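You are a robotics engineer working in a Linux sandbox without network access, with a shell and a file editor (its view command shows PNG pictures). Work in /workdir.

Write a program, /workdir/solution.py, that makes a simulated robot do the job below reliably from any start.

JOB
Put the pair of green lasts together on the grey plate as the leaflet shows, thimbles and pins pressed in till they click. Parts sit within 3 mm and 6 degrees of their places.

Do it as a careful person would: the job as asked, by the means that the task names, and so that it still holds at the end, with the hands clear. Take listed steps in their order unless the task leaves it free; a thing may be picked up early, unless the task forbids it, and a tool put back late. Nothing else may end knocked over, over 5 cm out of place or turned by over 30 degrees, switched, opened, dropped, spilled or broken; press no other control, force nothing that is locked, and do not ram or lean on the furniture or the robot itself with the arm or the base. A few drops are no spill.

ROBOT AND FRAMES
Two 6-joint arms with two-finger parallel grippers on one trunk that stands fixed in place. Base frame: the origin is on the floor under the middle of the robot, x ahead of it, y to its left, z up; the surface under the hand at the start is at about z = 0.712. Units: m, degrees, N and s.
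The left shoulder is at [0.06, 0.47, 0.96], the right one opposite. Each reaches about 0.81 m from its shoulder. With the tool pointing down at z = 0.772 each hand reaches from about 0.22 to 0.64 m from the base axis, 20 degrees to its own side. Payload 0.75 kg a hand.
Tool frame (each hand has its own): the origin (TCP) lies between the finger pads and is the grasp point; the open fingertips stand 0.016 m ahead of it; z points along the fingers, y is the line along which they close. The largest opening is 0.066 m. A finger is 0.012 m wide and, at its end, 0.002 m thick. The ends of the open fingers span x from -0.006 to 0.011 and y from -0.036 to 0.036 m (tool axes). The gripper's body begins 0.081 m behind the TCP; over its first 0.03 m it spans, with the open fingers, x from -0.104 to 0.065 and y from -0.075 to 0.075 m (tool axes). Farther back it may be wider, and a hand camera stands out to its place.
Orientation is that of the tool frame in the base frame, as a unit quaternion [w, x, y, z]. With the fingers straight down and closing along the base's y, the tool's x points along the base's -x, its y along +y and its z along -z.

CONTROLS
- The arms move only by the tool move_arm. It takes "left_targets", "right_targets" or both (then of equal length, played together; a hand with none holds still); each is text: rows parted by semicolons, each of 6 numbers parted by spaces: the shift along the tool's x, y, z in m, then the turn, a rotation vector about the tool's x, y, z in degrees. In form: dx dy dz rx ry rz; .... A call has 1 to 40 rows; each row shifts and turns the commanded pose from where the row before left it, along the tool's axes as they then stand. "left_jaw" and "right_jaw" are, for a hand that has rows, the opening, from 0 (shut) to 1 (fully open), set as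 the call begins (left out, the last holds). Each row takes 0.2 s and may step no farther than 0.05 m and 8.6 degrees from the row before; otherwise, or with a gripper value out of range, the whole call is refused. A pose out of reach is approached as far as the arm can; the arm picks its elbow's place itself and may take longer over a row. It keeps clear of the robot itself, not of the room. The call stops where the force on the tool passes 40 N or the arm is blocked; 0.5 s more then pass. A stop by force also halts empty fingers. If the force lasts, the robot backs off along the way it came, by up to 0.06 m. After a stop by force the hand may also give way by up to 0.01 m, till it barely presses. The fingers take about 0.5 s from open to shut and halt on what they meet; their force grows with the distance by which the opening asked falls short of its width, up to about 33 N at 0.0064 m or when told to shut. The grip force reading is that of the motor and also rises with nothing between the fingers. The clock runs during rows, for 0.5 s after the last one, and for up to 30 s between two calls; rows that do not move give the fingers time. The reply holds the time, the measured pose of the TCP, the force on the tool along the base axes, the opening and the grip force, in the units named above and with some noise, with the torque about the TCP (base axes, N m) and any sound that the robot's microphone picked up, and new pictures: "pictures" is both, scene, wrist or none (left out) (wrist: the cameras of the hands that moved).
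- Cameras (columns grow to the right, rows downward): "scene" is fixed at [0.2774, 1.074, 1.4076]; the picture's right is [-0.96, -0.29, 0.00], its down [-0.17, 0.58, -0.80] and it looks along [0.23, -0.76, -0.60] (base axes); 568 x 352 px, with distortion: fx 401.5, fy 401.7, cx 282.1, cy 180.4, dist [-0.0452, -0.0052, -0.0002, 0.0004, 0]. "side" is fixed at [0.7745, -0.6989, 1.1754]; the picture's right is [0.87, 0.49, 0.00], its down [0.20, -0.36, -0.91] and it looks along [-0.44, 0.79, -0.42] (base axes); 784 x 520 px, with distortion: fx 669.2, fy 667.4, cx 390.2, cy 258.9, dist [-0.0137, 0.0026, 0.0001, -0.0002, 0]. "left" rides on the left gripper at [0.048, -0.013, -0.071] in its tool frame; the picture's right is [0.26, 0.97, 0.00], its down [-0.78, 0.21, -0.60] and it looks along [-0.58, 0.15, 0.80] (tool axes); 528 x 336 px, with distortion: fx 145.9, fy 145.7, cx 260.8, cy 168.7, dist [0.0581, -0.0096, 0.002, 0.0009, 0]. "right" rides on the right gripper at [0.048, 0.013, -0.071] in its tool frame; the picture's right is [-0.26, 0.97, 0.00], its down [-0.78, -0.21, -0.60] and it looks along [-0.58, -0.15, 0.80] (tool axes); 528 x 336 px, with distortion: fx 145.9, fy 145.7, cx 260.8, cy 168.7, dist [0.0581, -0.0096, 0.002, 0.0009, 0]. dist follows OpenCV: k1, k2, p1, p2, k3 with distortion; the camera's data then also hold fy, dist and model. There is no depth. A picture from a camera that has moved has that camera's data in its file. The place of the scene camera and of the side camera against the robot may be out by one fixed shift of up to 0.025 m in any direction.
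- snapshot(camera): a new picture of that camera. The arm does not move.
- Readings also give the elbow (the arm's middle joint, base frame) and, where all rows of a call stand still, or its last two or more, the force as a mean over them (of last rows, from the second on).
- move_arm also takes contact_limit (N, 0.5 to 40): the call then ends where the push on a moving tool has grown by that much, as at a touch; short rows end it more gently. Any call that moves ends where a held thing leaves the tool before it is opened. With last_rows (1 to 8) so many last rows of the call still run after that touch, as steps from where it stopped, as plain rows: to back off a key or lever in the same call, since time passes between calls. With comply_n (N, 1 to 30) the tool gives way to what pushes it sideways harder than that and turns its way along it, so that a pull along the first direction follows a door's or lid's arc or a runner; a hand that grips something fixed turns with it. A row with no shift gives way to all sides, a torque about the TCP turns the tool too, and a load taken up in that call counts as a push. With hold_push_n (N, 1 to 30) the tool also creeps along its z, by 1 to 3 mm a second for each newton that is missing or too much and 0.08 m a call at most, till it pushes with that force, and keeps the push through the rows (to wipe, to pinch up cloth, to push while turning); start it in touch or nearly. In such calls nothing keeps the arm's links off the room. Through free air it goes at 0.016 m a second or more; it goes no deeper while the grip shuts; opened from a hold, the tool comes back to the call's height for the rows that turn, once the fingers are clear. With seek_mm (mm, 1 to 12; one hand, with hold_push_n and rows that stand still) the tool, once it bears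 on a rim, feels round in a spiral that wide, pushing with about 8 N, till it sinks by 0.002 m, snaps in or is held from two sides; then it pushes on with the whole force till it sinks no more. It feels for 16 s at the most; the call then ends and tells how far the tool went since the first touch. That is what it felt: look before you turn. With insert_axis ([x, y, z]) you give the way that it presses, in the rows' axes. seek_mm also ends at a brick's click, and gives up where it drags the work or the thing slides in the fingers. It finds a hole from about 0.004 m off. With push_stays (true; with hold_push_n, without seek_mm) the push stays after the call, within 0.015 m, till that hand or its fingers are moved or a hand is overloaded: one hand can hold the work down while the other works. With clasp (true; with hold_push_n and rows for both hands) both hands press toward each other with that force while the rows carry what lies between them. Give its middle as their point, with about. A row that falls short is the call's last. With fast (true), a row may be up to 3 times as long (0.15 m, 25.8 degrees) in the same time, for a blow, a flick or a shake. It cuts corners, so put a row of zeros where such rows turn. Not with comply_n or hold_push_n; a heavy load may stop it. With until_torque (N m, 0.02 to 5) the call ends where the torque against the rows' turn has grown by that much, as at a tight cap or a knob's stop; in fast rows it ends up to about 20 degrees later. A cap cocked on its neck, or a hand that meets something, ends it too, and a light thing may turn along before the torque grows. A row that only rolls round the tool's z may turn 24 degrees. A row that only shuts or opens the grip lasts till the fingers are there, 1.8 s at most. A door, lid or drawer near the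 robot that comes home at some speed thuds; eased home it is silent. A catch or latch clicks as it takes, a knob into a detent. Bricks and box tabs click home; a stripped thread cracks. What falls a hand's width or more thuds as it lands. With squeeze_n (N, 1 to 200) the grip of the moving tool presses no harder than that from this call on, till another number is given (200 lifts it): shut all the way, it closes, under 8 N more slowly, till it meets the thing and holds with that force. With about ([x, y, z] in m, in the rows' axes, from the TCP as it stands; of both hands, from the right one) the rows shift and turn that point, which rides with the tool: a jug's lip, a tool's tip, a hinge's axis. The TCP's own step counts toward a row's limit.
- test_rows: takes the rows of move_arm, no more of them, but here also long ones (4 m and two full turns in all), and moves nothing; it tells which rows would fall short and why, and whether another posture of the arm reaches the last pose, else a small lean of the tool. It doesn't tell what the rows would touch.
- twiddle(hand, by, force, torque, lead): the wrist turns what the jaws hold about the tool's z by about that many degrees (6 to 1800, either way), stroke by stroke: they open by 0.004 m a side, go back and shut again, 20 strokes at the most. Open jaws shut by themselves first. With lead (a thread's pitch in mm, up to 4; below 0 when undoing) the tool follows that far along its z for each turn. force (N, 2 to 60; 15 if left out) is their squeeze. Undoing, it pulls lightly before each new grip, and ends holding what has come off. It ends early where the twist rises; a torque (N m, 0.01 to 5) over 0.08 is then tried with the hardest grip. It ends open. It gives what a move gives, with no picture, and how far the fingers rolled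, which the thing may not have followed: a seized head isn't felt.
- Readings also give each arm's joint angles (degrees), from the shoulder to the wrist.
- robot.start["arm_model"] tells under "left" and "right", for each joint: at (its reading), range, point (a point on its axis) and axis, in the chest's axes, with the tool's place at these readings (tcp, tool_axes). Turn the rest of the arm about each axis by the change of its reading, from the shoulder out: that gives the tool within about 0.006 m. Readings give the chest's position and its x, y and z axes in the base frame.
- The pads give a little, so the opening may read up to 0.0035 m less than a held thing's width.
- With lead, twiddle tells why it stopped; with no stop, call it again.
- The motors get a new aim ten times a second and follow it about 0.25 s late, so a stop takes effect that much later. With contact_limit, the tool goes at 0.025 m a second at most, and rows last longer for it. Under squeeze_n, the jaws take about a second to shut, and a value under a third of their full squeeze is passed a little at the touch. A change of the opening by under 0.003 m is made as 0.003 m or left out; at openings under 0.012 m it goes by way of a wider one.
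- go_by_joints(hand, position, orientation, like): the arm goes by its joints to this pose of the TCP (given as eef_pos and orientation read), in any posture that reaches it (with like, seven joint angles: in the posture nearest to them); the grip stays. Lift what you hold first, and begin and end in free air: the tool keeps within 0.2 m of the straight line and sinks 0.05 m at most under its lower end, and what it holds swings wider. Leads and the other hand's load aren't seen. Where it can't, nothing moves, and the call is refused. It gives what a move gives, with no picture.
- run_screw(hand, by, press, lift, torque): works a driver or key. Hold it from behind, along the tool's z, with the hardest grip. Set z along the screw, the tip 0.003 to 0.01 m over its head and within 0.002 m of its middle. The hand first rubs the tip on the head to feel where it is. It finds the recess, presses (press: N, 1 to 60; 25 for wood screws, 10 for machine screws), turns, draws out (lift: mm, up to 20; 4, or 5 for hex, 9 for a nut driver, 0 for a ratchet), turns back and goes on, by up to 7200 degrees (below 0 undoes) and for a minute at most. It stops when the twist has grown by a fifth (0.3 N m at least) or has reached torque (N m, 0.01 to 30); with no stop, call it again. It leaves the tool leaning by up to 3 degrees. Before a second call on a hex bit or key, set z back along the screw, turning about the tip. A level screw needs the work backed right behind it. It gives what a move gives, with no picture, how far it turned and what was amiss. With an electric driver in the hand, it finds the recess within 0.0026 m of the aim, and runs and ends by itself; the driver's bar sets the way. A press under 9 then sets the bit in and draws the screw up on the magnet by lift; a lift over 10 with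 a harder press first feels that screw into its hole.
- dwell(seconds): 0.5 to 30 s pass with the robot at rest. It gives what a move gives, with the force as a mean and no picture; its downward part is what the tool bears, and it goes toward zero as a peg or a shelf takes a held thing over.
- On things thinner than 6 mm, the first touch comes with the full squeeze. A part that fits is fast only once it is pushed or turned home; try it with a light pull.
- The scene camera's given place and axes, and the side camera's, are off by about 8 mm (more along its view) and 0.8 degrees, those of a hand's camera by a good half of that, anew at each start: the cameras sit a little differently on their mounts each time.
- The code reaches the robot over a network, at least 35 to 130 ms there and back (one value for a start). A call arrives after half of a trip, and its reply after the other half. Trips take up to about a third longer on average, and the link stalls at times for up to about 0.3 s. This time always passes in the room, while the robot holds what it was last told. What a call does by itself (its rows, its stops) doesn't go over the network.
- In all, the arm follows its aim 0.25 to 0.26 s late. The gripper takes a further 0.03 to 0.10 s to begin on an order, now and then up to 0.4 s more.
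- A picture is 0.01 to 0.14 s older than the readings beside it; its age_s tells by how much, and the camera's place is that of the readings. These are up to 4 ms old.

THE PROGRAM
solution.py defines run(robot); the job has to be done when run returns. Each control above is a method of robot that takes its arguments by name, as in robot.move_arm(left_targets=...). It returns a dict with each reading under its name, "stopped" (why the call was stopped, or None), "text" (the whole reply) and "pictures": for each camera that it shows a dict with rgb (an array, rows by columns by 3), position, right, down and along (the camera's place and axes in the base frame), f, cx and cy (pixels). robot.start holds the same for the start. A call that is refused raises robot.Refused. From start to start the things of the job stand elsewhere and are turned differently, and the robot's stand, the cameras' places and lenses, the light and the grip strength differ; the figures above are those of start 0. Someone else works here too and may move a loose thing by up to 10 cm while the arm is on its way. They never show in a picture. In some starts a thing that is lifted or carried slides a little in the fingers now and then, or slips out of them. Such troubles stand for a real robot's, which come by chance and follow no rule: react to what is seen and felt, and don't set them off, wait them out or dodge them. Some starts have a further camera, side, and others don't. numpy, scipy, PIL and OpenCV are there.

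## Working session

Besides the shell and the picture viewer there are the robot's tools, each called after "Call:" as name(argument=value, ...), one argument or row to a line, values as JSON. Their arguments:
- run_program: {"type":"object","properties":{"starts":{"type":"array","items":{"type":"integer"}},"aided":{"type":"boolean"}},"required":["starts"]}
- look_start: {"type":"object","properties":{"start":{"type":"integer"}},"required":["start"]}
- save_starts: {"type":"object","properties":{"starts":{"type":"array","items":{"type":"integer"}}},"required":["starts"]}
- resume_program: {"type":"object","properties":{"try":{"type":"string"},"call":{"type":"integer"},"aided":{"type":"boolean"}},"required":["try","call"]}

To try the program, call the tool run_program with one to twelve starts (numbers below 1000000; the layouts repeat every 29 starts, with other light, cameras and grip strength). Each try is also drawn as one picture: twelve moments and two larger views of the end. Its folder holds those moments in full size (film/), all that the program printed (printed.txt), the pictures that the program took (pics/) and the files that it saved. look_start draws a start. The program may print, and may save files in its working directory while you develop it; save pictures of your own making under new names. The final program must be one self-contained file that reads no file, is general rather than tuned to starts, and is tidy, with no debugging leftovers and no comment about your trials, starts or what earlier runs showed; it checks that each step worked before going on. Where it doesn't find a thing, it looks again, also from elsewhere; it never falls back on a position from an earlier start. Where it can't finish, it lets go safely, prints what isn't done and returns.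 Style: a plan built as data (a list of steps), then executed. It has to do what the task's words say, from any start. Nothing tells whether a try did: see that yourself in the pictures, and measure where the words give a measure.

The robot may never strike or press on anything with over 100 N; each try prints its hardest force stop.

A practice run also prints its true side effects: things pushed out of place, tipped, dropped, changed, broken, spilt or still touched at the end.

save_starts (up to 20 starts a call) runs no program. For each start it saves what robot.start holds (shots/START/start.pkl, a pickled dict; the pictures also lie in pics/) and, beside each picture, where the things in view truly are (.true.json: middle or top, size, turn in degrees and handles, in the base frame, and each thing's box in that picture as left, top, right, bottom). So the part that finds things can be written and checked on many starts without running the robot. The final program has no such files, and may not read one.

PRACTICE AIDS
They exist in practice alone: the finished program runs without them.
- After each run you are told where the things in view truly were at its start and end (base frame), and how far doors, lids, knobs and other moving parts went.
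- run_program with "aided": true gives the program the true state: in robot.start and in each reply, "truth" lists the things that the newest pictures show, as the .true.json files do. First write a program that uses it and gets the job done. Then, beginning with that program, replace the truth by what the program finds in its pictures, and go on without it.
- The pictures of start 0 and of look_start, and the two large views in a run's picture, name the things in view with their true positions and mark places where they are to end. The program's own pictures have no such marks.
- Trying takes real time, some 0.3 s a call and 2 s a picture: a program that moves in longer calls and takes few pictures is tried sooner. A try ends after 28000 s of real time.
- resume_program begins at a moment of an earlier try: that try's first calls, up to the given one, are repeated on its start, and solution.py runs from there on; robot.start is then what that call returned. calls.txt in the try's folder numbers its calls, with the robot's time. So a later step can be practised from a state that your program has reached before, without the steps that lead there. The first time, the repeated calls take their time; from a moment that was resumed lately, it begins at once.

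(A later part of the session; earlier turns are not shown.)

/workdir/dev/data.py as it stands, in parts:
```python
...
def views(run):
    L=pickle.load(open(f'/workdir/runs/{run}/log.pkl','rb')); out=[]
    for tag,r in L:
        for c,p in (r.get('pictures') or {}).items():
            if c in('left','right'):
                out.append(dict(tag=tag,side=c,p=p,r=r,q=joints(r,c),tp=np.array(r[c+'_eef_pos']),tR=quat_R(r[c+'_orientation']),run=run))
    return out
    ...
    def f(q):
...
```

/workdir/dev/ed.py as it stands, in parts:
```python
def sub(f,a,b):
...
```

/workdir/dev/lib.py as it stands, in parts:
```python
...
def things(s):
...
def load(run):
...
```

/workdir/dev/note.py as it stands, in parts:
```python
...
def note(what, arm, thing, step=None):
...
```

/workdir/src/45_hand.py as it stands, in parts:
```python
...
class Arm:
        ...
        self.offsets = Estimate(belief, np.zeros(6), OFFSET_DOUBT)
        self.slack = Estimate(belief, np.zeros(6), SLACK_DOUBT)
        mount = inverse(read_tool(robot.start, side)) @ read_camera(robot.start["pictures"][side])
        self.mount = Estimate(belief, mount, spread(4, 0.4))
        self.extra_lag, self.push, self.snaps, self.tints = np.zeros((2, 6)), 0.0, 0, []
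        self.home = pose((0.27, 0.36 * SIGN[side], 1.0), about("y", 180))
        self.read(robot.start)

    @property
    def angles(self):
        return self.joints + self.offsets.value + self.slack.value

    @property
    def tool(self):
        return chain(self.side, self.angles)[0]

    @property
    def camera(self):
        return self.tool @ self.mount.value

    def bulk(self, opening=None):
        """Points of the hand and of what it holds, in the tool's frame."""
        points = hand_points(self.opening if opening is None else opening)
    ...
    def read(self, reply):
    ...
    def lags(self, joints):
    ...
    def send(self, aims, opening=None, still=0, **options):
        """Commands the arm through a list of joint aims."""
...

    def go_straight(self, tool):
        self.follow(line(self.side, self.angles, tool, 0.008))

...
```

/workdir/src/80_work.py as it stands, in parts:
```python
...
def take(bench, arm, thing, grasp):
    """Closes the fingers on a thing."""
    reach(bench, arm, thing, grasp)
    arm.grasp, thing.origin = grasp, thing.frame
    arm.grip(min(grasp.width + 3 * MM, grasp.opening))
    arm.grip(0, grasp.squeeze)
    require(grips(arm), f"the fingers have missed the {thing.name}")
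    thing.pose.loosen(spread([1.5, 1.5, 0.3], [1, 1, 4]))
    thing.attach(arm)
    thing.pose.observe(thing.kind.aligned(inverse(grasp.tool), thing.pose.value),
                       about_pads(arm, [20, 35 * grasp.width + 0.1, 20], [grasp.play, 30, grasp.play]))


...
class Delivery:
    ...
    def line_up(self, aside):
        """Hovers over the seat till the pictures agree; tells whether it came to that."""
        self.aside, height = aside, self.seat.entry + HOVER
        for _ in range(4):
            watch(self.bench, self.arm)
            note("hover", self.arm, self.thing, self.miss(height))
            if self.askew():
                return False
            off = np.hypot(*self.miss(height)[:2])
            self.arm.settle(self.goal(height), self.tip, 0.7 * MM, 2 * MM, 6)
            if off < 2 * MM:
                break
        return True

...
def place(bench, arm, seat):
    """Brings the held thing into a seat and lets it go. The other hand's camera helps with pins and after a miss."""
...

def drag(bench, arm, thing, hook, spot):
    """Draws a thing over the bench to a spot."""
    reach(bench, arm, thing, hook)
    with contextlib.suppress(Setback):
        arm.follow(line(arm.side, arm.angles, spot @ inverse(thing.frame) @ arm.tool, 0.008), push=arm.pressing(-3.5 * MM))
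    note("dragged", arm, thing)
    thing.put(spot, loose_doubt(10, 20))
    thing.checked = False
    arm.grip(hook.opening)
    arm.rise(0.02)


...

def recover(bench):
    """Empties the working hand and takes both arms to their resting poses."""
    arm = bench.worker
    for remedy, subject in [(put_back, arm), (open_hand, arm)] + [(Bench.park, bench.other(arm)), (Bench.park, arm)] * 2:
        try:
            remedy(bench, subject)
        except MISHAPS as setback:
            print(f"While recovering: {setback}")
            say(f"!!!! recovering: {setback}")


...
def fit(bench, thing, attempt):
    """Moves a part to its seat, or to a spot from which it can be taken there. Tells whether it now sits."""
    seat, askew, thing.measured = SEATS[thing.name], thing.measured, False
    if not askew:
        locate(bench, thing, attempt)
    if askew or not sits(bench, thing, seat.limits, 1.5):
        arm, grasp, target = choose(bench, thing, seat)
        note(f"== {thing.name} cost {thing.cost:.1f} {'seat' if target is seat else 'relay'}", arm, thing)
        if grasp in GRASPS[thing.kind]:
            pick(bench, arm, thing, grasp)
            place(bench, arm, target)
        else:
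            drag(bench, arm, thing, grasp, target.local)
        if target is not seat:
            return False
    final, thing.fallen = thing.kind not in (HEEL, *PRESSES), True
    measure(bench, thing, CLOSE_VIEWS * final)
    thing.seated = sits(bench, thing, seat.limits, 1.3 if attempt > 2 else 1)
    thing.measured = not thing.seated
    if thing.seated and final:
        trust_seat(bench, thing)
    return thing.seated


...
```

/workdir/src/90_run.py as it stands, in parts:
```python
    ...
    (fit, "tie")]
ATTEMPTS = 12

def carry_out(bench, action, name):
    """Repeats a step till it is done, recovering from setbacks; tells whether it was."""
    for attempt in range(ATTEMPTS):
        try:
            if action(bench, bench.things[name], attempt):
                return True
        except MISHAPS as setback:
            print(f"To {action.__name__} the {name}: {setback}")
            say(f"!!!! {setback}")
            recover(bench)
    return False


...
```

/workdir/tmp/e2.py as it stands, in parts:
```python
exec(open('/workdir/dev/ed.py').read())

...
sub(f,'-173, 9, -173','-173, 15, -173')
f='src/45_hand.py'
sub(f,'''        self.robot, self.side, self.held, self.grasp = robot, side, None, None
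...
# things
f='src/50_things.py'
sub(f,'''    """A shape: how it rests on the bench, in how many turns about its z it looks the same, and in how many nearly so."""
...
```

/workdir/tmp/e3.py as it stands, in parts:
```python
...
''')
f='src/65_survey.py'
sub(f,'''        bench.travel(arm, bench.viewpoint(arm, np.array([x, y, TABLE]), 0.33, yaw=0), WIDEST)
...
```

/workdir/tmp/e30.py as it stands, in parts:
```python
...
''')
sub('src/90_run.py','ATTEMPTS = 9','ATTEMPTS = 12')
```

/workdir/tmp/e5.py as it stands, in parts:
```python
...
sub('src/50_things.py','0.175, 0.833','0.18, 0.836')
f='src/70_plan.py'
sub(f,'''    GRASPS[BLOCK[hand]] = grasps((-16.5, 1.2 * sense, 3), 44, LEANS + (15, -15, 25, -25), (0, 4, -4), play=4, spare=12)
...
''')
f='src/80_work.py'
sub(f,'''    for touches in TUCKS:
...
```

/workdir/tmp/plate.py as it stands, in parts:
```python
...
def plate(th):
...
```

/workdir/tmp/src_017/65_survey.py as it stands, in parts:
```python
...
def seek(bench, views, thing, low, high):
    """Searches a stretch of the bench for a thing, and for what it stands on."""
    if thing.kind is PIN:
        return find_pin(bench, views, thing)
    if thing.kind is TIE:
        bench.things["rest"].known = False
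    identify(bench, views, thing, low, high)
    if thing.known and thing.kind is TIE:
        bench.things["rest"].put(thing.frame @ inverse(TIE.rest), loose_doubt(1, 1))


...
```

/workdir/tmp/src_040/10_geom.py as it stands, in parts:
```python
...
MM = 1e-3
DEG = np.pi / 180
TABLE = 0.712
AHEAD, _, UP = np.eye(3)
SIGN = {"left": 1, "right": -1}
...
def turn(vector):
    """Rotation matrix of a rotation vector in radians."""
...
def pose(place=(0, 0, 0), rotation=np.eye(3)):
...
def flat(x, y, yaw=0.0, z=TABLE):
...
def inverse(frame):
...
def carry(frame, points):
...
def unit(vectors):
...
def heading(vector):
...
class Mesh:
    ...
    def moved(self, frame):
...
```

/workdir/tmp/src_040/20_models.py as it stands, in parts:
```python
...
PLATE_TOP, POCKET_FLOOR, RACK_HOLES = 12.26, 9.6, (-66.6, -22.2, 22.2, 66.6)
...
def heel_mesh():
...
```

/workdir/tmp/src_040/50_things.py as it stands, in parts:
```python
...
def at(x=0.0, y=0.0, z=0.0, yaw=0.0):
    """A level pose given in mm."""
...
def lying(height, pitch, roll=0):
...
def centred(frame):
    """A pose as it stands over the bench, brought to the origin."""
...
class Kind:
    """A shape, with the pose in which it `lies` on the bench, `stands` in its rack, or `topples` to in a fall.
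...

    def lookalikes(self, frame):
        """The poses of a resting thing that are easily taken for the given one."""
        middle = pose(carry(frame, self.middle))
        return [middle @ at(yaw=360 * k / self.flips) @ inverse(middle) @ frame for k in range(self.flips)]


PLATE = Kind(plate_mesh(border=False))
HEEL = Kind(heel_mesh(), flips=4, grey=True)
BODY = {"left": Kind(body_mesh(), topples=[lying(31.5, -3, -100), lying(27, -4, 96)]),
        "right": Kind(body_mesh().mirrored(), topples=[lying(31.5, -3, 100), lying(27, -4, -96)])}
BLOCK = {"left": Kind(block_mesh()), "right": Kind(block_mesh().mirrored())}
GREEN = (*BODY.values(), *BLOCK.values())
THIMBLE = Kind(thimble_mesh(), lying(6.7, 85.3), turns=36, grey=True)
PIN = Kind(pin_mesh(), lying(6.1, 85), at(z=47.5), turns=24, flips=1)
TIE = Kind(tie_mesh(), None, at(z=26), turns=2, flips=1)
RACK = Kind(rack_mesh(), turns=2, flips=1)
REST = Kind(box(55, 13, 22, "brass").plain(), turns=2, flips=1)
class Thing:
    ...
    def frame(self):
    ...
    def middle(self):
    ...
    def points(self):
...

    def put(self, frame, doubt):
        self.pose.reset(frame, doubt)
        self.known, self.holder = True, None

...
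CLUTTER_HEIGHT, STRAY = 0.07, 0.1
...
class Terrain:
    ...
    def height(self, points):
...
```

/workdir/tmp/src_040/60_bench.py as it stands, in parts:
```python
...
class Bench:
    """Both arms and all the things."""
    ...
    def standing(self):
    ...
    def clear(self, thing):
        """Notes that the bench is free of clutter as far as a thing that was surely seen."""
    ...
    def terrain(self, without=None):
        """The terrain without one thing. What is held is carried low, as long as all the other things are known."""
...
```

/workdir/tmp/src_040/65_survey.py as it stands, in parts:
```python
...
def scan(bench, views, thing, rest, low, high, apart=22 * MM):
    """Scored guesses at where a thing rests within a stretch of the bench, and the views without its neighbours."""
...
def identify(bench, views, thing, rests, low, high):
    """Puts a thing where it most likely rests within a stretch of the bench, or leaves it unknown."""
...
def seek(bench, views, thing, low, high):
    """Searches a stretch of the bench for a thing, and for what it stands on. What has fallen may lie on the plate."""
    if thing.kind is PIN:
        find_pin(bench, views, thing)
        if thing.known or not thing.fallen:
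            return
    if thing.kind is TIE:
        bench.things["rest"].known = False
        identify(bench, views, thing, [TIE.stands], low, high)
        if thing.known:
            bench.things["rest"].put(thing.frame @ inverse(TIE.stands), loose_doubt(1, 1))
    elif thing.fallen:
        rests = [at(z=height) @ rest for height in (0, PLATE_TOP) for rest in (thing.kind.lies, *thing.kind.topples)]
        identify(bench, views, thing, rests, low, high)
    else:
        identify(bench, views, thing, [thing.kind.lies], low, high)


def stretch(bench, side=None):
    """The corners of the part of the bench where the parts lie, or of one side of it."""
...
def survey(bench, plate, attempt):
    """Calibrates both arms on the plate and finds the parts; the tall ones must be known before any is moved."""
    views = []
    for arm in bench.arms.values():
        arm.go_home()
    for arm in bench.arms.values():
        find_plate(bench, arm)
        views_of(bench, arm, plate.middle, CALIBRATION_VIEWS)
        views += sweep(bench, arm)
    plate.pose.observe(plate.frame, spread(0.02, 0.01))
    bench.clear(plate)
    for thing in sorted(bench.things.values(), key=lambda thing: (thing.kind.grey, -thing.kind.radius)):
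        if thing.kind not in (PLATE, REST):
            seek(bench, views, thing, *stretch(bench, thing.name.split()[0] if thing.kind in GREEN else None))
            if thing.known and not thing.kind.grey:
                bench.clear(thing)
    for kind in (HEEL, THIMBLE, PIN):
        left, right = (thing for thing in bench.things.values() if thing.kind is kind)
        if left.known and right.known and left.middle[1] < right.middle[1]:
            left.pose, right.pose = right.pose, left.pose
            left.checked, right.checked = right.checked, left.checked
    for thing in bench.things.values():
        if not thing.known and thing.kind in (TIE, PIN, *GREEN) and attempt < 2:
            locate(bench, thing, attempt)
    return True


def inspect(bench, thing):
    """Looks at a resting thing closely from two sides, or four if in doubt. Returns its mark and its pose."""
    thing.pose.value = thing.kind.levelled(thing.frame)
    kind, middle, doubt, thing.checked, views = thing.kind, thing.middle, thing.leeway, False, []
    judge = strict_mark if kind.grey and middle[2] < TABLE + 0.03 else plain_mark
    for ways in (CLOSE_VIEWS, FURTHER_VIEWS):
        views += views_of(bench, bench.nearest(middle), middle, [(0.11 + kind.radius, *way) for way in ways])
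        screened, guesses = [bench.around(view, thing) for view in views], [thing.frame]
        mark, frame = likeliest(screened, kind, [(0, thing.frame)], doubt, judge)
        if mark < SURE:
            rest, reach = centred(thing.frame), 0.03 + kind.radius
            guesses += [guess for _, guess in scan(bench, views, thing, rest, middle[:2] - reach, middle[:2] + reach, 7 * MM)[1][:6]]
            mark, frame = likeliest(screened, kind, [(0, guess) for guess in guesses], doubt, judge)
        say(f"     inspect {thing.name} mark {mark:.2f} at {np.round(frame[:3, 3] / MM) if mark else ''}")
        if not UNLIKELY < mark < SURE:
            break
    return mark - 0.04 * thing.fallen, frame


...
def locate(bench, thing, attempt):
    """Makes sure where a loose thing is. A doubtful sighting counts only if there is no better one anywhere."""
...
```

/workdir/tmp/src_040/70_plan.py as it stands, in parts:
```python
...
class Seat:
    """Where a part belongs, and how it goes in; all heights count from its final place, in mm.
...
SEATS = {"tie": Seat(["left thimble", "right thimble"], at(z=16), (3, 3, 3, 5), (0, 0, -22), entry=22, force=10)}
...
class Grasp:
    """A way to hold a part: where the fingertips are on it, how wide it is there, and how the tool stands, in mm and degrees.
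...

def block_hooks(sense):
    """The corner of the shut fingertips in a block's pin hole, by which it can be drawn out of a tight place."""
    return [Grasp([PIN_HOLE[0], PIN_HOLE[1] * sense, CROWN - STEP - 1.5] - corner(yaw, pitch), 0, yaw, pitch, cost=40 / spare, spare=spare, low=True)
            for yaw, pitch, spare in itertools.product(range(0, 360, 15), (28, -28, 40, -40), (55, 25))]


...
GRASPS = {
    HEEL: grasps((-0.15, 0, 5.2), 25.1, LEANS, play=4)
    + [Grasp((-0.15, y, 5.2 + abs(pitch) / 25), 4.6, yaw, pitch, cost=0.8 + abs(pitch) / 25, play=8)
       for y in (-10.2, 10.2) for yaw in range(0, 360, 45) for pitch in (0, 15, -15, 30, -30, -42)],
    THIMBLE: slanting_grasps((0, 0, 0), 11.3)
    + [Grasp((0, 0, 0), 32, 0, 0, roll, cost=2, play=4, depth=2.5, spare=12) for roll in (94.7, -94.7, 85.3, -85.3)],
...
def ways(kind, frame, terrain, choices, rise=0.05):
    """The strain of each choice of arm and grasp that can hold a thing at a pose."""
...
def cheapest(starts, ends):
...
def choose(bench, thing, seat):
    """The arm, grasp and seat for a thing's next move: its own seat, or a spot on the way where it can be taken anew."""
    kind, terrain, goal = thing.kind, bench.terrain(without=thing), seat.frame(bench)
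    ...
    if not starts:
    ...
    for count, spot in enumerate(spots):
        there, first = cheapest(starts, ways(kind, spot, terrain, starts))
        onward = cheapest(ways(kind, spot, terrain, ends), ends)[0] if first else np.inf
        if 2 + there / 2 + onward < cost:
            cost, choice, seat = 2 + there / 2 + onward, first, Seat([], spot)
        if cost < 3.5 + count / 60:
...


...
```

```bash
cd /workdir; ls runs/*/log.pkl | tr '\n' ' ' | sed 's/runs\///g; s/\/log.pkl//g'; df -h . | tail -1; echo; grep -h -A1 "== .*block" runs/03[0-6]*/notes.txt | grep "at grasp" | cut -c1-80 | head -60
```

```text
004_start0 005_start0 006_start11 007_start11 008_start11 009_start0 009_start11 010_start0 011_start0 011_start19 012_start19 013_start29 013_start31 013_start32 013_start34 013_start36 013_start42 013_start44 013_start47 013_start51 013_start54 013_start55 013_start57 014_start3 015_start3 019_start63 021_start77 022_start86 023_start84 024_start78 025_start76 026_start83 027_start84 028_start76 030_start106 031_start91 032_start88 033_start106 035_start124 037_start135 038_start137 039_start145 039_start147 039_start150 039_start152 039_start154 039_start157 039_start160 039_start162 039_start164 039_start166 039_start169 039_start172 /dev/vda        252G  7.4G   74G  10% /

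 484 at grasp       l op 57.1 F [ 1  1 20] d -1.4 0.4 0.2 | 0.1 0.1 -0.5  T [295
 529 at grasp       r op 57.1 F [-5 -1 22] d -0.3 0.3 -0.5 | -0.2 0.2 0.2  T [ 4
 795 at grasp       r op 0.0 F [-4 -4  8] d -0.3 -0.5 -0.0 | -0.1 -0.1 -0.1  T [
 816 at grasp       r op 56.7 F [-2  3 15] d -1.3 -2.0 0.2 | -0.3 0.3 0.1  T [ 2
 579 at grasp       l op 57.0 F [-5  8 16] d -1.2 0.8 0.5 | 0.1 0.2 -0.3  T [304
 626 at grasp       r op 57.0 F [-1  1 19] d -0.8 -0.7 0.3 | -0.1 0.1 0.1  T [ 3
 575 at grasp       l op 57.0 F [-6  1 17] d -1.4 0.1 0.7 | -0.0 0.3 -0.4  T [34
 601 at grasp       l op 0.0 F [-5  3 17] d -0.0 -0.4 -0.9 | -0.3 0.0 0.3  T [44
 633 at grasp       l op 0.0 F [0 1 6] d -1.6 0.3 -0.4 | 0.2 0.2 -0.4  T [458 23
 654 at grasp       l op 57.0 F [-12   4  10] d -0.0 0.1 -0.2 | -0.0 -0.1 -0.5  
 713 at grasp       r op 57.0 F [-2 -3  2] d -4.2 -4.3 0.5 | -0.6 0.5 -0.3  T [3
 772 at grasp       l op 57.6 F [-1  3 17] d -1.0 0.2 1.1 | 0.1 0.1 0.2  T [388 
 597 at grasp       l op 57.1 F [ 5  1 26] d -1.6 0.6 0.1 | 0.1 0.2 -0.3  T [295
 643 at grasp       r op 58.2 F [-9 -2 18] d -1.2 -0.2 0.4 | 0.0 0.0 0.3  T [ 42
 798 at grasp       l op 57.7 F [-5  8  9] d -1.2 0.4 0.5 | 0.1 0.1 0.2  T [443 
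 846 at grasp       r op 57.3 F [ 1  2 26] d -3.1 -1.7 0.9 | 0.0 -0.0 -0.3  T [ 
 869 at grasp       r op 57.3 F [ 1 -1 25] d -0.7 -0.2 0.6 | 0.2 0.2 -0.4  T [ 2
 590 at grasp       l op 57.0 F [-3  5 23] d -0.4 -0.1 1.1 | -0.0 0.1 0.4  T [31
 638 at grasp       r op 57.3 F [-6 -3 14] d -0.8 -0.2 -0.2 | -0.0 0.1 -0.1  T [
 562 at grasp       l op 56.7 F [ 3 -1 12] d -0.9 0.7 0.2 | 0.1 0.3 0.2  T [419 
 610 at grasp       r op 57.3 F [-13  -6  13] d 0.2 -0.2 0.7 | -0.0 -0.1 -0.0  T
 459 at grasp       l op 56.2 F [-4  0 19] d -0.6 0.7 0.3 | 0.1 0.2 0.0  T [378 
 510 at grasp       r op 57.0 F [-5  0  8] d -1.2 -0.7 1.5 | -0.0 -0.0 -0.0  T [
 553 at grasp       l op 58.3 F [-10   5  24] d 1.3 0.2 0.7 | 0.0 -0.3 -0.4  T [
 616 at grasp       r op 55.7 F [-11   0  27] d -0.2 0.2 0.8 | 0.1 -0.1 0.3  T [
 639 at grasp       r op 56.8 F [ 1 -1 22] d -2.8 -0.8 0.4 | -0.1 0.5 -0.2  T [ 
 519 at grasp       l op 56.2 F [ 0 -2 23] d -0.9 1.2 0.5 | 0.3 0.1 0.2  T [287 
 569 at grasp       r op 57.2 F [-6 -6 10] d -0.8 -1.0 -0.3 | -0.2 0.1 0.2  T [ 
 617 at grasp       l op 56.5 F [-4  8 18] d -0.8 0.1 1.4 | -0.2 -0.2 -0.6  T [3
 482 at grasp       l op 56.3 F [-8 14 17] d -0.6 -0.4 -0.1 | -0.1 0.1 -0.5  T [
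 537 at grasp       r op 58.0 F [-8 -8 18] d -0.1 -0.9 -0.0 | -0.0 -0.1 0.1  T [
 448 at grasp       l op 56.2 F [-1  2 20] d -1.2 1.0 0.9 | 0.2 0.1 0.1  T [311 
 495 at grasp       r op 56.6 F [-4 -1 17] d -0.4 -1.2 -0.5 | -0.2 0.2 0.3  T [ 
 516 at grasp       r op 57.0 F [-1 -1 14] d -1.3 -0.7 -0.6 | -0.1 0.4 0.0  T [ 
 577 at grasp       l op 57.3 F [-4  5 13] d -1.9 0.2 0.2 | 0.2 0.4 -0.0  T [367
 629 at grasp       r op 57.3 F [-6 -2 11] d -0.1 -1.7 -0.3 | 0.1 -0.1 -0.5  T [
 609 at grasp       l op 57.4 F [-1  3 23] d -1.3 0.1 1.2 | 0.1 0.2 0.0  T [384 
 683 at grasp       r op 56.1 F [-1  3 21] d -1.0 -0.6 0.1 | -0.2 0.5 0.1  T [ 3
 474 at grasp       l op 57.0 F [-2  2 15] d -1.1 0.9 0.8 | 0.2 0.4 0.5  T [434 
 531 at grasp       r op 57.3 F [ 1  1 16] d -1.4 0.4 0.5 | 0.0 0.3 0.2  T [ 496
 663 at grasp       l op 57.1 F [ 4  1 21] d -3.9 1.3 -0.2 | 0.3 0.6 0.2  T [348
 708 at grasp       r op 58.0 F [-9 -6 19] d -0.3 0.2 0.3 | 0.2 -0.1 -0.4  T [ 3
 757 at grasp       l op 56.8 F [ 1 -2  7] d -1.0 0.3 0.2 | 0.2 0.0 -0.5  T [358
 555 at grasp       l op 56.1 F [-8  8 11] d -1.1 0.6 0.7 | -0.1 0.1 0.1  T [423
 643 at grasp       r op 56.7 F [-13  -4  18] d -0.4 -0.4 0.1 | 0.0 -0.1 -0.1  T
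 476 at grasp       l op 57.5 F [-1  0 16] d -0.1 0.2 0.1 | -0.0 0.0 -0.1  T [46
 530 at grasp       r op 57.6 F [-12  -6  15] d 0.1 0.0 1.1 | -0.1 0.0 0.5  T [ 
 666 at grasp       l op 55.3 F [-5  8 21] d -1.3 -0.3 0.8 | -0.2 0.0 -0.0  T [3
 712 at grasp       r op 56.6 F [-6 -5 14] d -1.0 -0.3 -0.3 | -0.3 0.1 -0.5  T [
 751 at grasp       r op 54.7 F [-12  -8  16] d -0.7 -0.3 0.1 | 0.0 -0.2 0.3  T 
 461 at grasp       l op 57.0 F [-4  2 24] d -0.6 0.2 0.8 | 0.1 0.1 -0.4  T [321
 525 at grasp       r op 57.6 F [-4 -4 21] d -1.2 -0.1 1.3 | -0.1 0.2 -0.3  T [ 
 572 at grasp       l op 57.8 F [-11   8   9] d -0.2 0.7 0.7 | 0.1 0.1 0.0  T [5
 617 at grasp       r op 57.0 F [2 4 9] d -0.9 -0.5 -0.6 | -0.1 0.2 -0.2  T [418
 671 at grasp       r op 57.0 F [-16  -1  10] d -1.4 0.5 -0.1 | 0.1 0.1 -0.1  T 
 667 at grasp       l op 57.3 F [-2  2 16] d -0.8 -0.5 0.8 | -0.3 0.3 0.1  T [52
 723 at grasp       r op 56.6 F [-6  0 12] d -2.1 -1.6 1.1 | -0.1 0.3 0.0  T [ 4
```

```bash
cd /workdir; sed -n '/^class Chart/,$p' src/30_vision.py; cat dev/lib.py | head -70
```

```text
class Chart:
    """The edges of several pictures, laid out on level planes over a stretch of the bench."""

    def __init__(self, views, low, high, cell):
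        self.views, self.low, self.cell, self.layers = views, np.array(low), cell, {}
        self.grid = np.stack(np.meshgrid(*[np.arange(a, b, cell) for a, b in zip(low, high)], indexing="ij"), -1)

    def layer(self, cue, level):
        """Edge directions as complex numbers; their angles are doubled where the cue has no sense."""
        if (cue, level) not in self.layers:
            points = np.dstack([self.grid, np.full(self.grid.shape[:2], TABLE + level)]).astype(np.float32)
            total, weights = 0, 0
            for view in self.views:
                pixels, ray = view.pixels(points), points - view.camera[:3, 3]
                weight = cv2.erode(view.sample(view.free, pixels, cv2.INTER_NEAREST), np.ones((5, 5))) * -unit(ray)[..., 2] ** 3
                slope = squashed_slope(view.sample(view.rgb, pixels), cue, 1.0, 0.04).view(np.complex64)[..., 0]
                slope = 1j * slope.conj()
                total, weights = total + weight * (slope if cue else slope ** 2), weights + weight
            self.layers[cue, level] = (total / np.maximum(weights, 0.15)).astype(np.complex64)
        return self.layers[cue, level]

    def candidates(self, mesh, rest, count, apart=22 * MM):
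        """The poses at which the outline of a resting mesh best agrees with the edges, with few edges around it."""
        points, outward, cues = plan_view(mesh, rest)
        spots = points[:, :2] @ [1, 1j] / self.cell
        border = int(np.abs(spots).max()) + 2
        keys = [(cue, round(z / (3 * self.cell)) * 3 * self.cell) for cue, z in zip(cues, points[:, 2])]
        layers = {key: np.pad(self.layer(*key), border) for key in set(keys)}
        weights = np.bincount(cues)[cues] ** -0.5
        yaws = np.linspace(0, 360, int(2.5 * border), endpoint=False)
        rows, columns = self.grid.shape[:2]
        best, best_yaw = np.full((rows, columns), -9.0), np.zeros((rows, columns))
        for yaw in yaws:
            spin, score = np.exp(1j * yaw * DEG), np.zeros((rows, columns), np.complex64)
            for spot, out, key, weight in zip(spots * spin, outward * spin, keys, weights / weights.sum()):
                i, j = border + round(spot.real), border + round(spot.imag)
                score += layers[key][i:i + rows, j:j + columns] * np.complex64(weight * (-out if key[0] else out ** 2).conjugate())
            best_yaw[score.real > best] = yaw
            best = np.maximum(best, score.real)
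        ring = np.abs(np.hypot(*np.mgrid[-border - 10:border + 11, -border - 10:border + 11]) - border - 5) < 4
        best -= 0.5 * cv2.filter2D(np.abs(self.layer(0, 0.0)), -1, ring / ring.sum())
        found = []
        for _ in range(count):
            i, j = np.unravel_index(best.argmax(), best.shape)
            found.append((float(best[i, j]), flat(*self.grid[i, j], best_yaw[i, j]) @ rest))
            best[np.linalg.norm(self.grid - self.grid[i, j], axis=2) < apart] = -9
        return found
import glob,sys,pickle,os,json,time,copy,itertools
for f in sorted(glob.glob('/workdir/src/[1-9]*.py')): exec(compile(open(f).read(),f,'exec'))
sys.path.insert(0,'/workdir/dev')
import data as D, base as B
from data import sheet, plot
np.set_printoptions(precision=2,suppress=True,linewidth=200)
def draw(view,lines,sc=2,box=None,gamma=1):
    im=cv2.resize((255*(np.clip(view.rgb,0,255)/255)**gamma).astype(np.uint8),None,fx=sc,fy=sc,interpolation=cv2.INTER_CUBIC)
    for l in lines:
        px=l.line.pixels if hasattr(l,'line') else l.pixels; w=getattr(l,'trust',np.ones(len(px)))
        for u,t in zip(px,w if len(w)==len(px) else np.zeros(len(px))): cv2.circle(im,tuple(((u+.5)*sc-.5).round().astype(int).tolist()),1 if sc>1.5 else 0,(255,0,255) if t>.5 else (0,160,255),-1)
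    if box is not None:
        x0,y0,x1,y1=[int(b*sc) for b in box]; im=im[max(y0,0):y1,max(x0,0):x1]
    return im
def gn(V,x,prior,state,idx,sigs,h=1e-5,verbose=True,wt=1.):
    """state(x,v)->(mesh,frame): frame in the world of v['view'].camera"""
    x=np.array(x,float); n=len(x)
    for sig in sigs:
        r0,Jp=prior(x); data=[]
        for v in V:
            mesh,T=state(x,v); view=v['view']; l=Outline(view,mesh,T,v.get('others',())); v['line']=l
            if 'keep' in v:
                m=v['keep'](carry(inverse(T),l.points))
                for a in('edges','share','points','cues','pixels','flow','across','rates'): setattr(l,a,getattr(l,a)[m])
            if len(l.cues)<6: v['rms']=v['w']=0; continue
            pos,st=l.peaks(view,np.ceil(2.5*sig+1)); I=np.array(idx(v)); J=[]
            for i in I:
                y=x.copy(); y[i]+=h; m2,T2=state(y,v); a,b=m2.points[l.edges[:,0]],m2.points[l.edges[:,1]]
                J.append(((carry(T2,a+(b-a)*l.share)-l.points)*l.rates[:,:3]).sum(1)/h)
            data.append((v,I,np.stack(J,1),pos,st))
        dx=np.zeros(n)
        for it in range(4):
            H=Jp.T@Jp; b=-Jp.T@r0
            for v,I,J,pos,st in data:
                mu,w=match(pos,st,J@dx[I],sig); ww=wt*w/sig**2
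                H[np.ix_(I,I)]+=J.T@(J*ww[:,None]); b[I]+=J.T@(ww*mu)
                e=mu-J@dx[I]; v['rms']=np.sqrt(np.sum(w*e**2)/(w.sum()+1e-9)); v['w']=w.mean(); v['line'].trust=w
            dx=np.linalg.solve(H,b)
        x+=dx
    if verbose: print('rms',round(np.mean([v['rms'] for v in V]),3),'w',round(np.mean([v['w'] for v in V]),3),flush=True)
    return x,np.sqrt(np.diag(np.linalg.inv(H)))
def capprior(x0,sg,reg=None):
    if reg is None: return lambda x:((x-x0)/sg,np.diag(1/sg))
    return lambda x:(np.r_[(x-x0)/sg,reg@x],np.r_[np.diag(1/sg),reg])
def things(s):
    T={}
    for f in glob.glob(f'/workdir/shots/{s%29}/pics/*.true.json'):
        for t in json.load(open(f))['things']:
            if 'centre' in t: T[t['name'],tuple(t['centre'])]=t
    return list(T.values())
def load(run):
    L=[]
    with open(f'/workdir/runs/{run}/log.pkl','rb') as f:
        try:
            while True: L.append(pickle.load(f))
        except EOFError: pass
    return L
class End(BaseException): pass
class Replay:
    class Refused(Exception): pass
    def __init__(s,run): s.L=load(run); s.start=s.L[0][2]; s.n=0; s.truth=s.start.get('truth')
    def __getattr__(s,name):
        if name.startswith('__'): raise AttributeError(name)
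        def call(**kw):
            pic=bool(kw.get('pictures'))
            if s.n+1>=len(s.L): raise End()
            if not pic and s.L[s.n+1][1].get('pictures'): return s.L[s.n][2]
            s.n+=1
            while pic and not s.L[s.n][1].get('pictures'):
                s.n+=1
```

```bash
cd /workdir; cat > tmp/hull.py <<'E'
exec(open('/workdir/dev/lib.py').read())
from scipy.spatial import ConvexHull
from scipy.optimize import minimize
def com(mesh):
    T=mesh.points[mesh.triangles]; v=np.einsum('ij,ij->i',T[:,0],np.cross(T[:,1],T[:,2]))/6
    return (T.sum(1)/4*v[:,None]).sum(0)/v.sum()
rng=np.random.default_rng(0)
for name,kind,c in (('heel',HEEL,np.array([1.6,0,2.0])*MM),('block',BLOCK['left'],None),('body',BODY['left'],None),('tie',TIE,np.array([0,0,6.3])*MM),('thimble',THIMBLE,np.array([0,0,2.])*MM)):
    P=kind.mesh.points
    if c is None: c=com(kind.mesh)
    print(name,c/MM)
    D_=unit(rng.normal(size=(1500,3)))
    for it in range(1500):
        k=((P-c)@D_.T).argmax(0); g=(P-c)[k]; g-= (g*D_).sum(1,keepdims=True)*D_
        D_=unit(D_-g/kind.radius*0.02*(1 if it<1200 else .2))
    cl=[]
    for d in D_:
        for q in cl:
            if q[0]@d>0.985: q[1]+=1; break
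        else: cl.append([d,1])
    for d,n in sorted(cl,key=lambda q:-q[1]):
        up=-d; pitch=-np.degrees(np.arcsin(up[0])); roll=np.degrees(np.arctan2(up[1],up[2]))
        print(f'  {n/15:.0f}% up',up,f'height {(P@d).max()/MM:.1f} pitch {pitch:.0f} roll {roll:.0f} comh {((P-c)@d).max()/MM:.1f}')
E
python3 tmp/hull.py; sed -n '/^def plan_view/,/^class Chart/p' src/30_vision.py
```

```text
heel [1.6 0.  2. ]
  45% up [ 0. -0.  1.] height 0.0 pitch -0 roll -0 comh 2.0
  25% up [-0.6  0.  -0.8] height 11.3 pitch 37 roll 180 comh 8.7
  24% up [ 0.6 -0.  -0.8] height 11.5 pitch -37 roll -180 comh 10.8
  2% up [-1. -0. -0.] height 15.9 pitch 90 roll -95 comh 14.3
  1% up [ 0.32 -0.95 -0.  ] height 18.4 pitch -19 roll -90 comh 18.9
  0% up [ 0.7  -0.71 -0.  ] height 17.1 pitch -45 roll -90 comh 18.2
  0% up [ 0.99  0.11 -0.  ] height 16.0 pitch -84 roll 90 comh 17.6
  0% up [ 0.52  0.86 -0.  ] height 17.7 pitch -31 roll 90 comh 18.6
  0% up [ 0.13  0.81 -0.57] height 17.0 pitch -7 roll 125 comh 16.0
  0% up [ 0.99 -0.11 -0.  ] height 16.0 pitch -84 roll -90 comh 17.6
  0% up [ 0.85 -0.53  0.  ] height 16.6 pitch -58 roll -90 comh 18.0
  0% up [0.32 0.95 0.  ] height 18.4 pitch -19 roll 90 comh 18.9
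  0% up [ 0.13 -0.81 -0.58] height 17.0 pitch -7 roll -125 comh 16.0
  0% up [ 0.85  0.53 -0.  ] height 16.6 pitch -58 roll 90 comh 18.0
  0% up [ 0.95  0.33 -0.  ] height 16.2 pitch -71 roll 90 comh 17.7
  0% up [ 0.7   0.71 -0.  ] height 17.1 pitch -45 roll 90 comh 18.2
  0% up [ 0.95 -0.33 -0.  ] height 16.2 pitch -71 roll -90 comh 17.7
block [-3.22  1.1  11.53]
  26% up [-0.  0.  1.] height 0.0 pitch 0 roll 0 comh 11.6
  21% up [-0.14 -0.89 -0.44] height 23.0 pitch 8 roll -116 comh 17.5
  20% up [-0.08  0.92 -0.39] height 20.6 pitch 4 roll 113 comh 17.4
  14% up [ 1.  0. -0.] height 22.8 pitch -90 roll 172 comh 19.5
  6% up [-0.  0. -1.] height 30.7 pitch 0 roll 180 comh 19.2
  5% up [-0.66  0.07 -0.74] height 24.8 pitch 42 roll 174 comh 18.5
  4% up [-0.64 -0.24 -0.73] height 24.9 pitch 40 roll -162 comh 18.4
  2% up [-0.57  0.43 -0.7 ] height 24.3 pitch 35 roll 149 comh 18.5
  2% up [-0.59 -0.41 -0.7 ] height 24.8 pitch 36 roll -150 comh 18.3
  0% up [-0.31  0.78 -0.54] height 22.3 pitch 18 roll 125 comh 17.9
body [-7.84  1.39 21.09]
  28% up [0.13 0.99 0.07] height 23.4 pitch -7 roll 86 comh 25.4
  27% up [-0. -0.  1.] height 0.0 pitch 0 roll -0 comh 21.1
  19% up [ 0.02 -0.96 -0.28] height 33.3 pitch -1 roll -106 comh 26.0
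  16% up [ 0.07 -0.99 -0.1 ] height 29.9 pitch -4 roll -96 comh 25.9
  10% up [-0.44 -0.   -0.9 ] height 46.9 pitch 26 roll -180 comh 31.4
  1% up [-0.45 -0.34 -0.83] height 46.5 pitch 27 roll -158 comh 32.1
tie [0.  0.  6.3]
  36% up [ 0. -1. -0.] height 7.8 pitch -0 roll -90 comh 7.8
  35% up [-0.  1.  0.] height 8.0 pitch 0 roll 90 comh 8.0
  25% up [ 0. -0. -1.] height 14.0 pitch -0 roll -180 comh 7.7
  1% up [0.94 0.   0.35] height 50.2 pitch -70 roll 0 comh 52.4
  1% up [-1.  0. -0.] height 53.5 pitch 90 roll 179 comh 53.5
  1% up [-0. -0.  1.] height 22.0 pitch 0 roll -0 comh 28.3
  0% up [-0.94 -0.    0.35] height 50.2 pitch 70 roll -0 comh 52.4
  0% up [ 1. -0. -0.] height 53.5 pitch -90 roll -106 comh 53.5
  0% up [ 0.   -0.47 -0.88] height 16.0 pitch -0 roll -152 comh 10.5
  0% up [ 0.    0.94 -0.34] height 12.1 pitch -0 roll 110 comh 9.9
  0% up [ 0.    0.55 -0.84] height 16.2 pitch -0 roll 147 comh 10.9
  0% up [-0.   -0.68 -0.73] height 15.7 pitch 0 roll -137 comh 11.1
thimble [0. 0. 2.]
  7% up [-0.19  0.98  0.08] height 6.7 pitch 11 roll 85 comh 6.9
  7% up [0.83 0.55 0.08] height 6.7 pitch -56 roll 82 comh 6.9
  6% up [ 0. -0. -1.] height 16.0 pitch -0 roll -180 comh 14.0
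  6% up [ 0.83 -0.55  0.08] height 6.7 pitch -56 roll -82 comh 6.9
  6% up [-0.98 -0.19  0.08] height 6.7 pitch 78 roll -68 comh 6.8
  6% up [0.55 0.83 0.08] height 6.7 pitch -34 roll 85 comh 6.9
  6% up [-0.83  0.55  0.08] height 6.7 pitch 56 roll 82 comh 6.9
  6% up [0.98 0.19 0.08] height 6.7 pitch -78 roll 67 comh 6.8
  6% up [ 0.98 -0.19  0.08] height 6.7 pitch -78 roll -67 comh 6.9
  6% up [-0.98  0.19  0.08] height 6.7 pitch 78 roll 67 comh 6.9
  6% up [-0.55 -0.83  0.08] height 6.7 pitch 34 roll -84 comh 6.8
  6% up [-0.55  0.83  0.08] height 6.7 pitch 34 roll 85 comh 6.9
  6% up [ 0.55 -0.83  0.08] height 6.7 pitch -34 roll -84 comh 6.8
  6% up [ 0.19 -0.98  0.08] height 6.7 pitch -11 roll -85 comh 6.8
  5% up [-0.19 -0.98  0.08] height 6.7 pitch 11 roll -85 comh 6.9
  5% up [-0.83 -0.55  0.08] height 6.7 pitch 56 roll -82 comh 6.9
  5% up [0.19 0.98 0.08] height 6.7 pitch -11 roll 85 comh 6.8
  1% up [-0.  0.  1.] height 16.0 pitch 0 roll 0 comh 18.0
def plan_view(mesh, rest):
    """Points, outward directions and cues of a mesh's outline as seen from straight above."""
    blank = {"rgb": np.zeros((420, 420, 3)), "f": 1500, "cx": 210, "cy": 210}
    line = Outline(View(blank, pose(UP, about("x", 180))), mesh, rest)
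    pick = np.unique(np.linspace(0, len(line.cues) - 1, 110).astype(int))
    return line.points[pick], (line.across[pick] * [1, -1]) @ [1, 1j], line.cues[pick]


class Chart:
```

```bash
cd /workdir; sed -n 1,75p src/10_geom.py | grep -n "^def \|^[A-Z]"; cat dev/ed.py; cat dev/dump.py; cat dev/build.py
```

```text
5:MM = 1e-3
6:DEG = np.pi / 180
7:TABLE = 0.712
8:AHEAD, _, UP = np.eye(3)
9:SIGN = {"left": 1, "right": -1}
14:def turn(vector):
19:def about(axis, degrees):
24:def turn_vector(rotation):
33:def pose(place=(0, 0, 0), rotation=np.eye(3)):
39:def flat(x, y, yaw=0.0, z=TABLE):
43:def inverse(frame):
47:def carry(frame, points):
51:def shifted(frame, shift):
55:def nudged(frame, step):
60:def step_to(start, end):
65:def lever(arm):
72:def spread(mm, degrees, rotation=np.eye(3)):
def sub(f,a,b):
    f='/workdir/'+f; s=open(f).read(); assert s.count(a)==1,(f,s.count(a),a); open(f,'w').write(s.replace(a,b))
INSP = open('insp.pkl', 'wb'); _inspect, _views_of, VIEWS = inspect, views_of, []
def views_of(*a):
    v = _views_of(*a); VIEWS.extend(v); return v
def inspect(bench, thing):
    del VIEWS[:]; guess = thing.frame
    mark, frame = _inspect(bench, thing)
    robot = bench.worker.robot
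    key = next(v for k, v in TRUE.items() if thing.name.endswith(k))
    vs = []
    for v in VIEWS:
        v = bench.around(v, thing)
        vs.append(dict(png=cv2.imencode('.png', np.clip(v.rgb * 0.8, 0, 255).round().astype(np.uint8)[:200])[1], free=np.packbits(v.free), camera=v.camera, focus=v.focus, centre=v.centre, bend=v.bend,
                       screens=[s.astype(np.float32) for s in v.screens], greenery=[s.astype(np.float32) for s in v.greenery]))
    pickle.dump(dict(n=robot.n, name=thing.name, guess=guess, frame=frame, mark=mark, fallen=thing.fallen, views=vs,
                     truth=[t for t in (robot.truth or []) if t['name'].endswith(key) and 'centre' in t]), INSP); INSP.flush()
    return mark, frame
import sys,glob
src=''.join(open(f).read() for f in sorted(glob.glob('/workdir/src/[0-9]*.py')))
for f in sys.argv[1:]: src+='\n\n'+open(f).read()
open('/workdir/solution.py','w').write(src)
compile(src,'solution.py','exec'); print(len(src.splitlines()),'lines')
```

```bash
cd /workdir; cat > tmp/e1.py <<'E'
exec(open('/workdir/dev/ed.py').read())
# --- upside-down heel plates
sub('src/50_things.py','''    def lookalikes(self, frame):''','''    def righting(self, frame):
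        """The tilt at which a thing is set down: what lay upside down is turned only so far that it falls the right way."""
        if frame[2, 2] > -0.6:
            return np.eye(4)
        tilt = turn(unit(np.cross(frame[2, :3], UP)) * 60 * DEG)
        hinge = self.mesh.points[(self.mesh.points @ tilt[2]).argmin()]
        return pose(hinge - tilt @ hinge + UP * 2 * MM, tilt)

    def lookalikes(self, frame):''')
sub('src/50_things.py','''HEEL = Kind(heel_mesh(), flips=4, grey=True)''','''HEEL = Kind(heel_mesh(), topples=[lying(11.3, 37, 180), lying(11.5, -37, 180)], flips=4, grey=True)''')
sub('src/50_things.py','''    def put(self, frame, doubt):''','''    @property
    def rests(self):
        """The poses in which it may lie. What has fallen may have toppled, and may be on the plate."""
        poses = [at(z=height) @ rest for height in (0, PLATE_TOP) for rest in (self.kind.lies, *self.kind.topples) if rest is not None]
        return poses if self.fallen else poses[:1]

    def put(self, frame, doubt):''')
sub('src/65_survey.py','''    elif thing.fallen:
        rests = [at(z=height) @ rest for height in (0, PLATE_TOP) for rest in (thing.kind.lies, *thing.kind.topples)]
        identify(bench, views, thing, rests, low, high)
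    else:
        identify(bench, views, thing, [thing.kind.lies], low, high)''','''    else:
        identify(bench, views, thing, thing.rests, low, high)''')
sub('src/65_survey.py',''', and for what it stands on. What has fallen may lie on the plate."""''',''', and for what it stands on."""''')
sub('src/65_survey.py','''            rest, reach = centred(thing.frame), 0.03 + kind.radius
            guesses += [guess for _, guess in scan(bench, views, thing, rest, middle[:2] - reach, middle[:2] + reach, 7 * MM)[1][:6]]
''','''            corners = middle[:2] + np.array([[-1], [1]]) * (0.03 + kind.radius)
            for rest in thing.fallen and thing.rests or [centred(thing.frame)]:
                guesses += [guess for _, guess in scan(bench, views, thing, rest, *corners, 7 * MM)[1][:6]]
''')
sub('src/65_survey.py','''    return mark - 0.04 * thing.fallen, frame
''','''    twins = [other for other in bench.standing() if other.kind is kind and other.seated and other is not thing]
    if mark and any(np.linalg.norm((frame - twin.frame)[:3, 3]) < 0.01 for twin in twins):
        mark = 0
    return mark - 0.04 * thing.fallen, frame
''')
sub('src/65_survey.py','''    for thing in bench.things.values():
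        if not thing.known and thing.kind in (TIE, PIN, *GREEN) and attempt < 2:
            locate(bench, thing, attempt)
    return True''','''    return True''')
sub('src/65_survey.py','''    for kind in (HEEL, THIMBLE, PIN):
        left, right''','''    for thing in parts:
        if not thing.checked and thing.kind is not RACK and attempt < 2 - thing.kind.grey:
            locate(bench, thing, attempt)
    for kind in (HEEL, THIMBLE, PIN):
        left, right''')
sub('src/65_survey.py','''    for thing in sorted(bench.things.values(), key=lambda thing: (thing.kind.grey, -thing.kind.radius)):
        if thing.kind not in (PLATE, REST):
            seek(bench, views, thing, *stretch(bench, thing.name.split()[0] if thing.kind in GREEN else None))
            if thing.known and not thing.kind.grey:
                bench.clear(thing)
''','''    parts = sorted((thing for thing in bench.things.values() if thing.kind not in (PLATE, REST)),
                   key=lambda thing: (thing.kind.grey, -thing.kind.radius))
    for thing in parts:
        seek(bench, views, thing, *stretch(bench, thing.name.split()[0] if thing.kind in GREEN else None))
        if thing.known and not thing.kind.grey:
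            bench.clear(thing)
''')
sub('src/70_plan.py','''       for y in (-10.2, 10.2) for yaw in range(0, 360, 45) for pitch in (0, 15, -15, 30, -30, -42)],''','''       for y in (-10.2, 10.2) for yaw in range(0, 360, 45) for pitch in (0, 15, -15, 30, -30, -42)] + edge_grasps(),''')
sub('src/70_plan.py','''def block_hooks(sense):''','''def edge_grasps():
    """Grasps of a heel plate by its edges, from either end, by which it can be turned over."""
    return [Grasp((x, 0, -0.8), 40.6, 90 + 90 * end * way, way * pitch, cost=2, play=4, spare=12)
            for end, x in ((1, 11), (-1, 0)) for way in (1, -1) for pitch in (95, 101, 107)]


def block_hooks(sense):''')
sub('src/70_plan.py','''        there, first = cheapest(starts, ways(kind, spot, terrain, starts))''','''        release = spot @ kind.righting(thing.frame)
        there, first = cheapest(starts, ways(kind, release, terrain, starts))''')
sub('src/70_plan.py','''first, Seat([], spot)''','''first, Seat([], release)''')
sub('src/80_work.py','''        arm, grasp, target = choose(bench, thing, seat)
''','''        arm, grasp, target = choose(bench, thing, seat)
        if target is not seat and strayed(bench, thing, target.local[:3, 3], attempt):
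            return False
''')
sub('src/80_work.py','''            place(bench, arm, target)
        else:''','''            place(bench, arm, target)
            thing.pose.value = thing.frame @ inverse(thing.kind.righting(thing.origin))
        else:''')
sub('src/80_work.py','''def drag(bench, arm, thing, hook, spot):''','''def strayed(bench, thing, spot, attempt):
    """Looks up the other loose parts that might have been put on a spot, and tells whether one of them has moved."""
    loose = {other: other.middle for other in bench.standing() if other is not thing and other.name in SEATS
             and not (other.seated or other.stands) and np.linalg.norm(other.middle - spot) < STRAY + other.kind.radius + thing.kind.radius}
    for other in loose:
        locate(bench, other, attempt)
    return any(np.linalg.norm(other.middle - was) > 0.012 for other, was in loose.items())


def drag(bench, arm, thing, hook, spot):''')
# --- unload the fingertips before they close
sub('src/45_hand.py','''    def go_straight(self, tool):''','''    def ease(self):
        """Takes the load off what the tool rests on, without lifting it."""
        self.send([self.joints + self.lags(self.joints).mean(0)])

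    def go_straight(self, tool):''')
sub('src/80_work.py','''    arm.grasp, thing.origin = grasp, thing.frame
''','''    arm.grasp, thing.origin = grasp, thing.frame
    if grasp.low:
        arm.ease()
        note("eased", arm, thing)
''')
sub('src/90_run.py','''    """Repeats a step till it is done, recovering from setbacks; tells whether it was."""
    for attempt in range(ATTEMPTS):''','''    """Repeats a step till it is done, recovering from setbacks unless the same one keeps coming; tells whether it was."""
    complaints = []
    for attempt in range(ATTEMPTS):''')
sub('src/90_run.py','''            recover(bench)
    return False''','''            recover(bench)
            complaints.append(str(setback))
            if complaints.count(complaints[-1]) == PATIENCE:
                break
    return False''')
sub('src/90_run.py','ATTEMPTS = 12','ATTEMPTS, PATIENCE = 14, 5')
E
python3 tmp/e1.py; cat > tmp/fl.py <<'E'
exec(open('/workdir/dev/lib.py').read())
class R: pass
def restore(run,k):
    state=pickle.load(open(f'/workdir/runs/{run}/state_{k}.pkl','rb')); robot=R()
    robot.start = state['start']; bench = Bench(robot); bench.belief.doubt = state['doubt'].copy(); bench.cleared = state['cleared']
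    for e, v in zip(bench.belief.estimates, state['values']): e.value = v
    for side, d in state['arms'].items(): bench.arms[side].__dict__.update(d)
    for n, d in state['things'].items():
        t = bench.things[n]; t.pose = bench.belief.estimates[d['slot']]; t.known, t.checked, t.seated = d['known'], d['checked'], d['seated']
    return bench
if __name__=='__main__':
  rng=np.random.default_rng(int(sys.argv[1]))
  for run in sorted(glob.glob('/workdir/runs/034_*'))[int(sys.argv[1])::2]:
    b=restore(run.split('/')[-1],1); t=b.things['right heel plate']; a=t.middle; g=SEATS[t.name].frame(b)[:3,3]
    for k in range(2):
        ter=b.terrain(without=t)
        while True:
            p=a+(g-a)*rng.random()+rng.normal(size=3)*0.02; f=flat(p[0],p[1],rng.random()*360)@HEEL.topples[k]
            if ter.height(carry(f,HEEL.mesh.points)).max()<TABLE+MM: break
        t.pose.value=f; t0=time.time()
        n=len(ways(HEEL,f,ter,list(itertools.product(SIGN,GRASPS[HEEL]))))
        try: arm,gr,seat=choose(b,t,SEATS[t.name]); r=f'{arm.side} cost {t.cost:.1f} to {np.round(seat.frame(b)[:3,3]/MM)}'
        except Setback as e: r=e
        print(run[-3:],k,np.round(f[:2,3]/MM),round(heading(f[:,0])),n,r,f'{time.time()-t0:.0f}s',flush=True)
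E
printf "0\n1\n" | OMP_NUM_THREADS=1 xargs -P2 -n1 timeout 550 python3 tmp/fl.py
```

```text
118 0 [407. -32.] 109 0 there is no way to move the right heel plate 0s
117 0 [ 235. -191.] 152 0 there is no way to move the right heel plate 0s
118 1 [ 433. -126.] -139 0 there is no way to move the right heel plate 0s
117 1 [ 265. -227.] -138 0 there is no way to move the right heel plate 0s
121 0 [ 433. -294.] 170 0 there is no way to move the right heel plate 0s
120 0 [ 251. -156.] -126 0 there is no way to move the right heel plate 0s
121 1 [ 472. -304.] -148 0 there is no way to move the right heel plate 0s
120 1 [ 249. -154.] 129 0 there is no way to move the right heel plate 0s
123 0 [ 554. -213.] -41 0 there is no way to move the right heel plate 0s
122 0 [ 435. -278.] 93 0 there is no way to move the right heel plate 0s
123 1 [ 544. -211.] 114 0 there is no way to move the right heel plate 0s
125 0 [ 528. -184.] 164 0 there is no way to move the right heel plate 0s
125 1 [ 513. -149.] -178 0 there is no way to move the right heel plate 0s
128 0 [ 513. -112.] -70 0 there is no way to move the right heel plate 0s
122 1 [ 444. -401.] 4 2 right cost 6.3 to [ 466. -268.  728.] 1s
124 0 [ 323. -188.] 70 0 there is no way to move the right heel plate 0s
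128 1 [ 454. -132.] -96 2 right cost 5.9 to [ 281. -105.  728.] 0s
124 1 [ 328. -190.] -154 0 there is no way to move the right heel plate 0s
132 0 [ 285. -183.] 57 0 there is no way to move the right heel plate 0s
132 1 [ 307. -167.] 69 0 there is no way to move the right heel plate 0s
126 0 [ 330. -161.] -143 1 right cost 4.5 to [ 336. -194.  728.] 0s
126 1 [ 375. -160.] 59 1 right cost 4.5 to [ 361. -169.  728.] 0s
130 0 [ 464. -389.] -2 1 right cost 6.8 to [ 315. -124.  728.] 0s
130 1 [ 463. -345.] 41 3 right cost 6.3 to [ 315. -124.  728.] 1s
```

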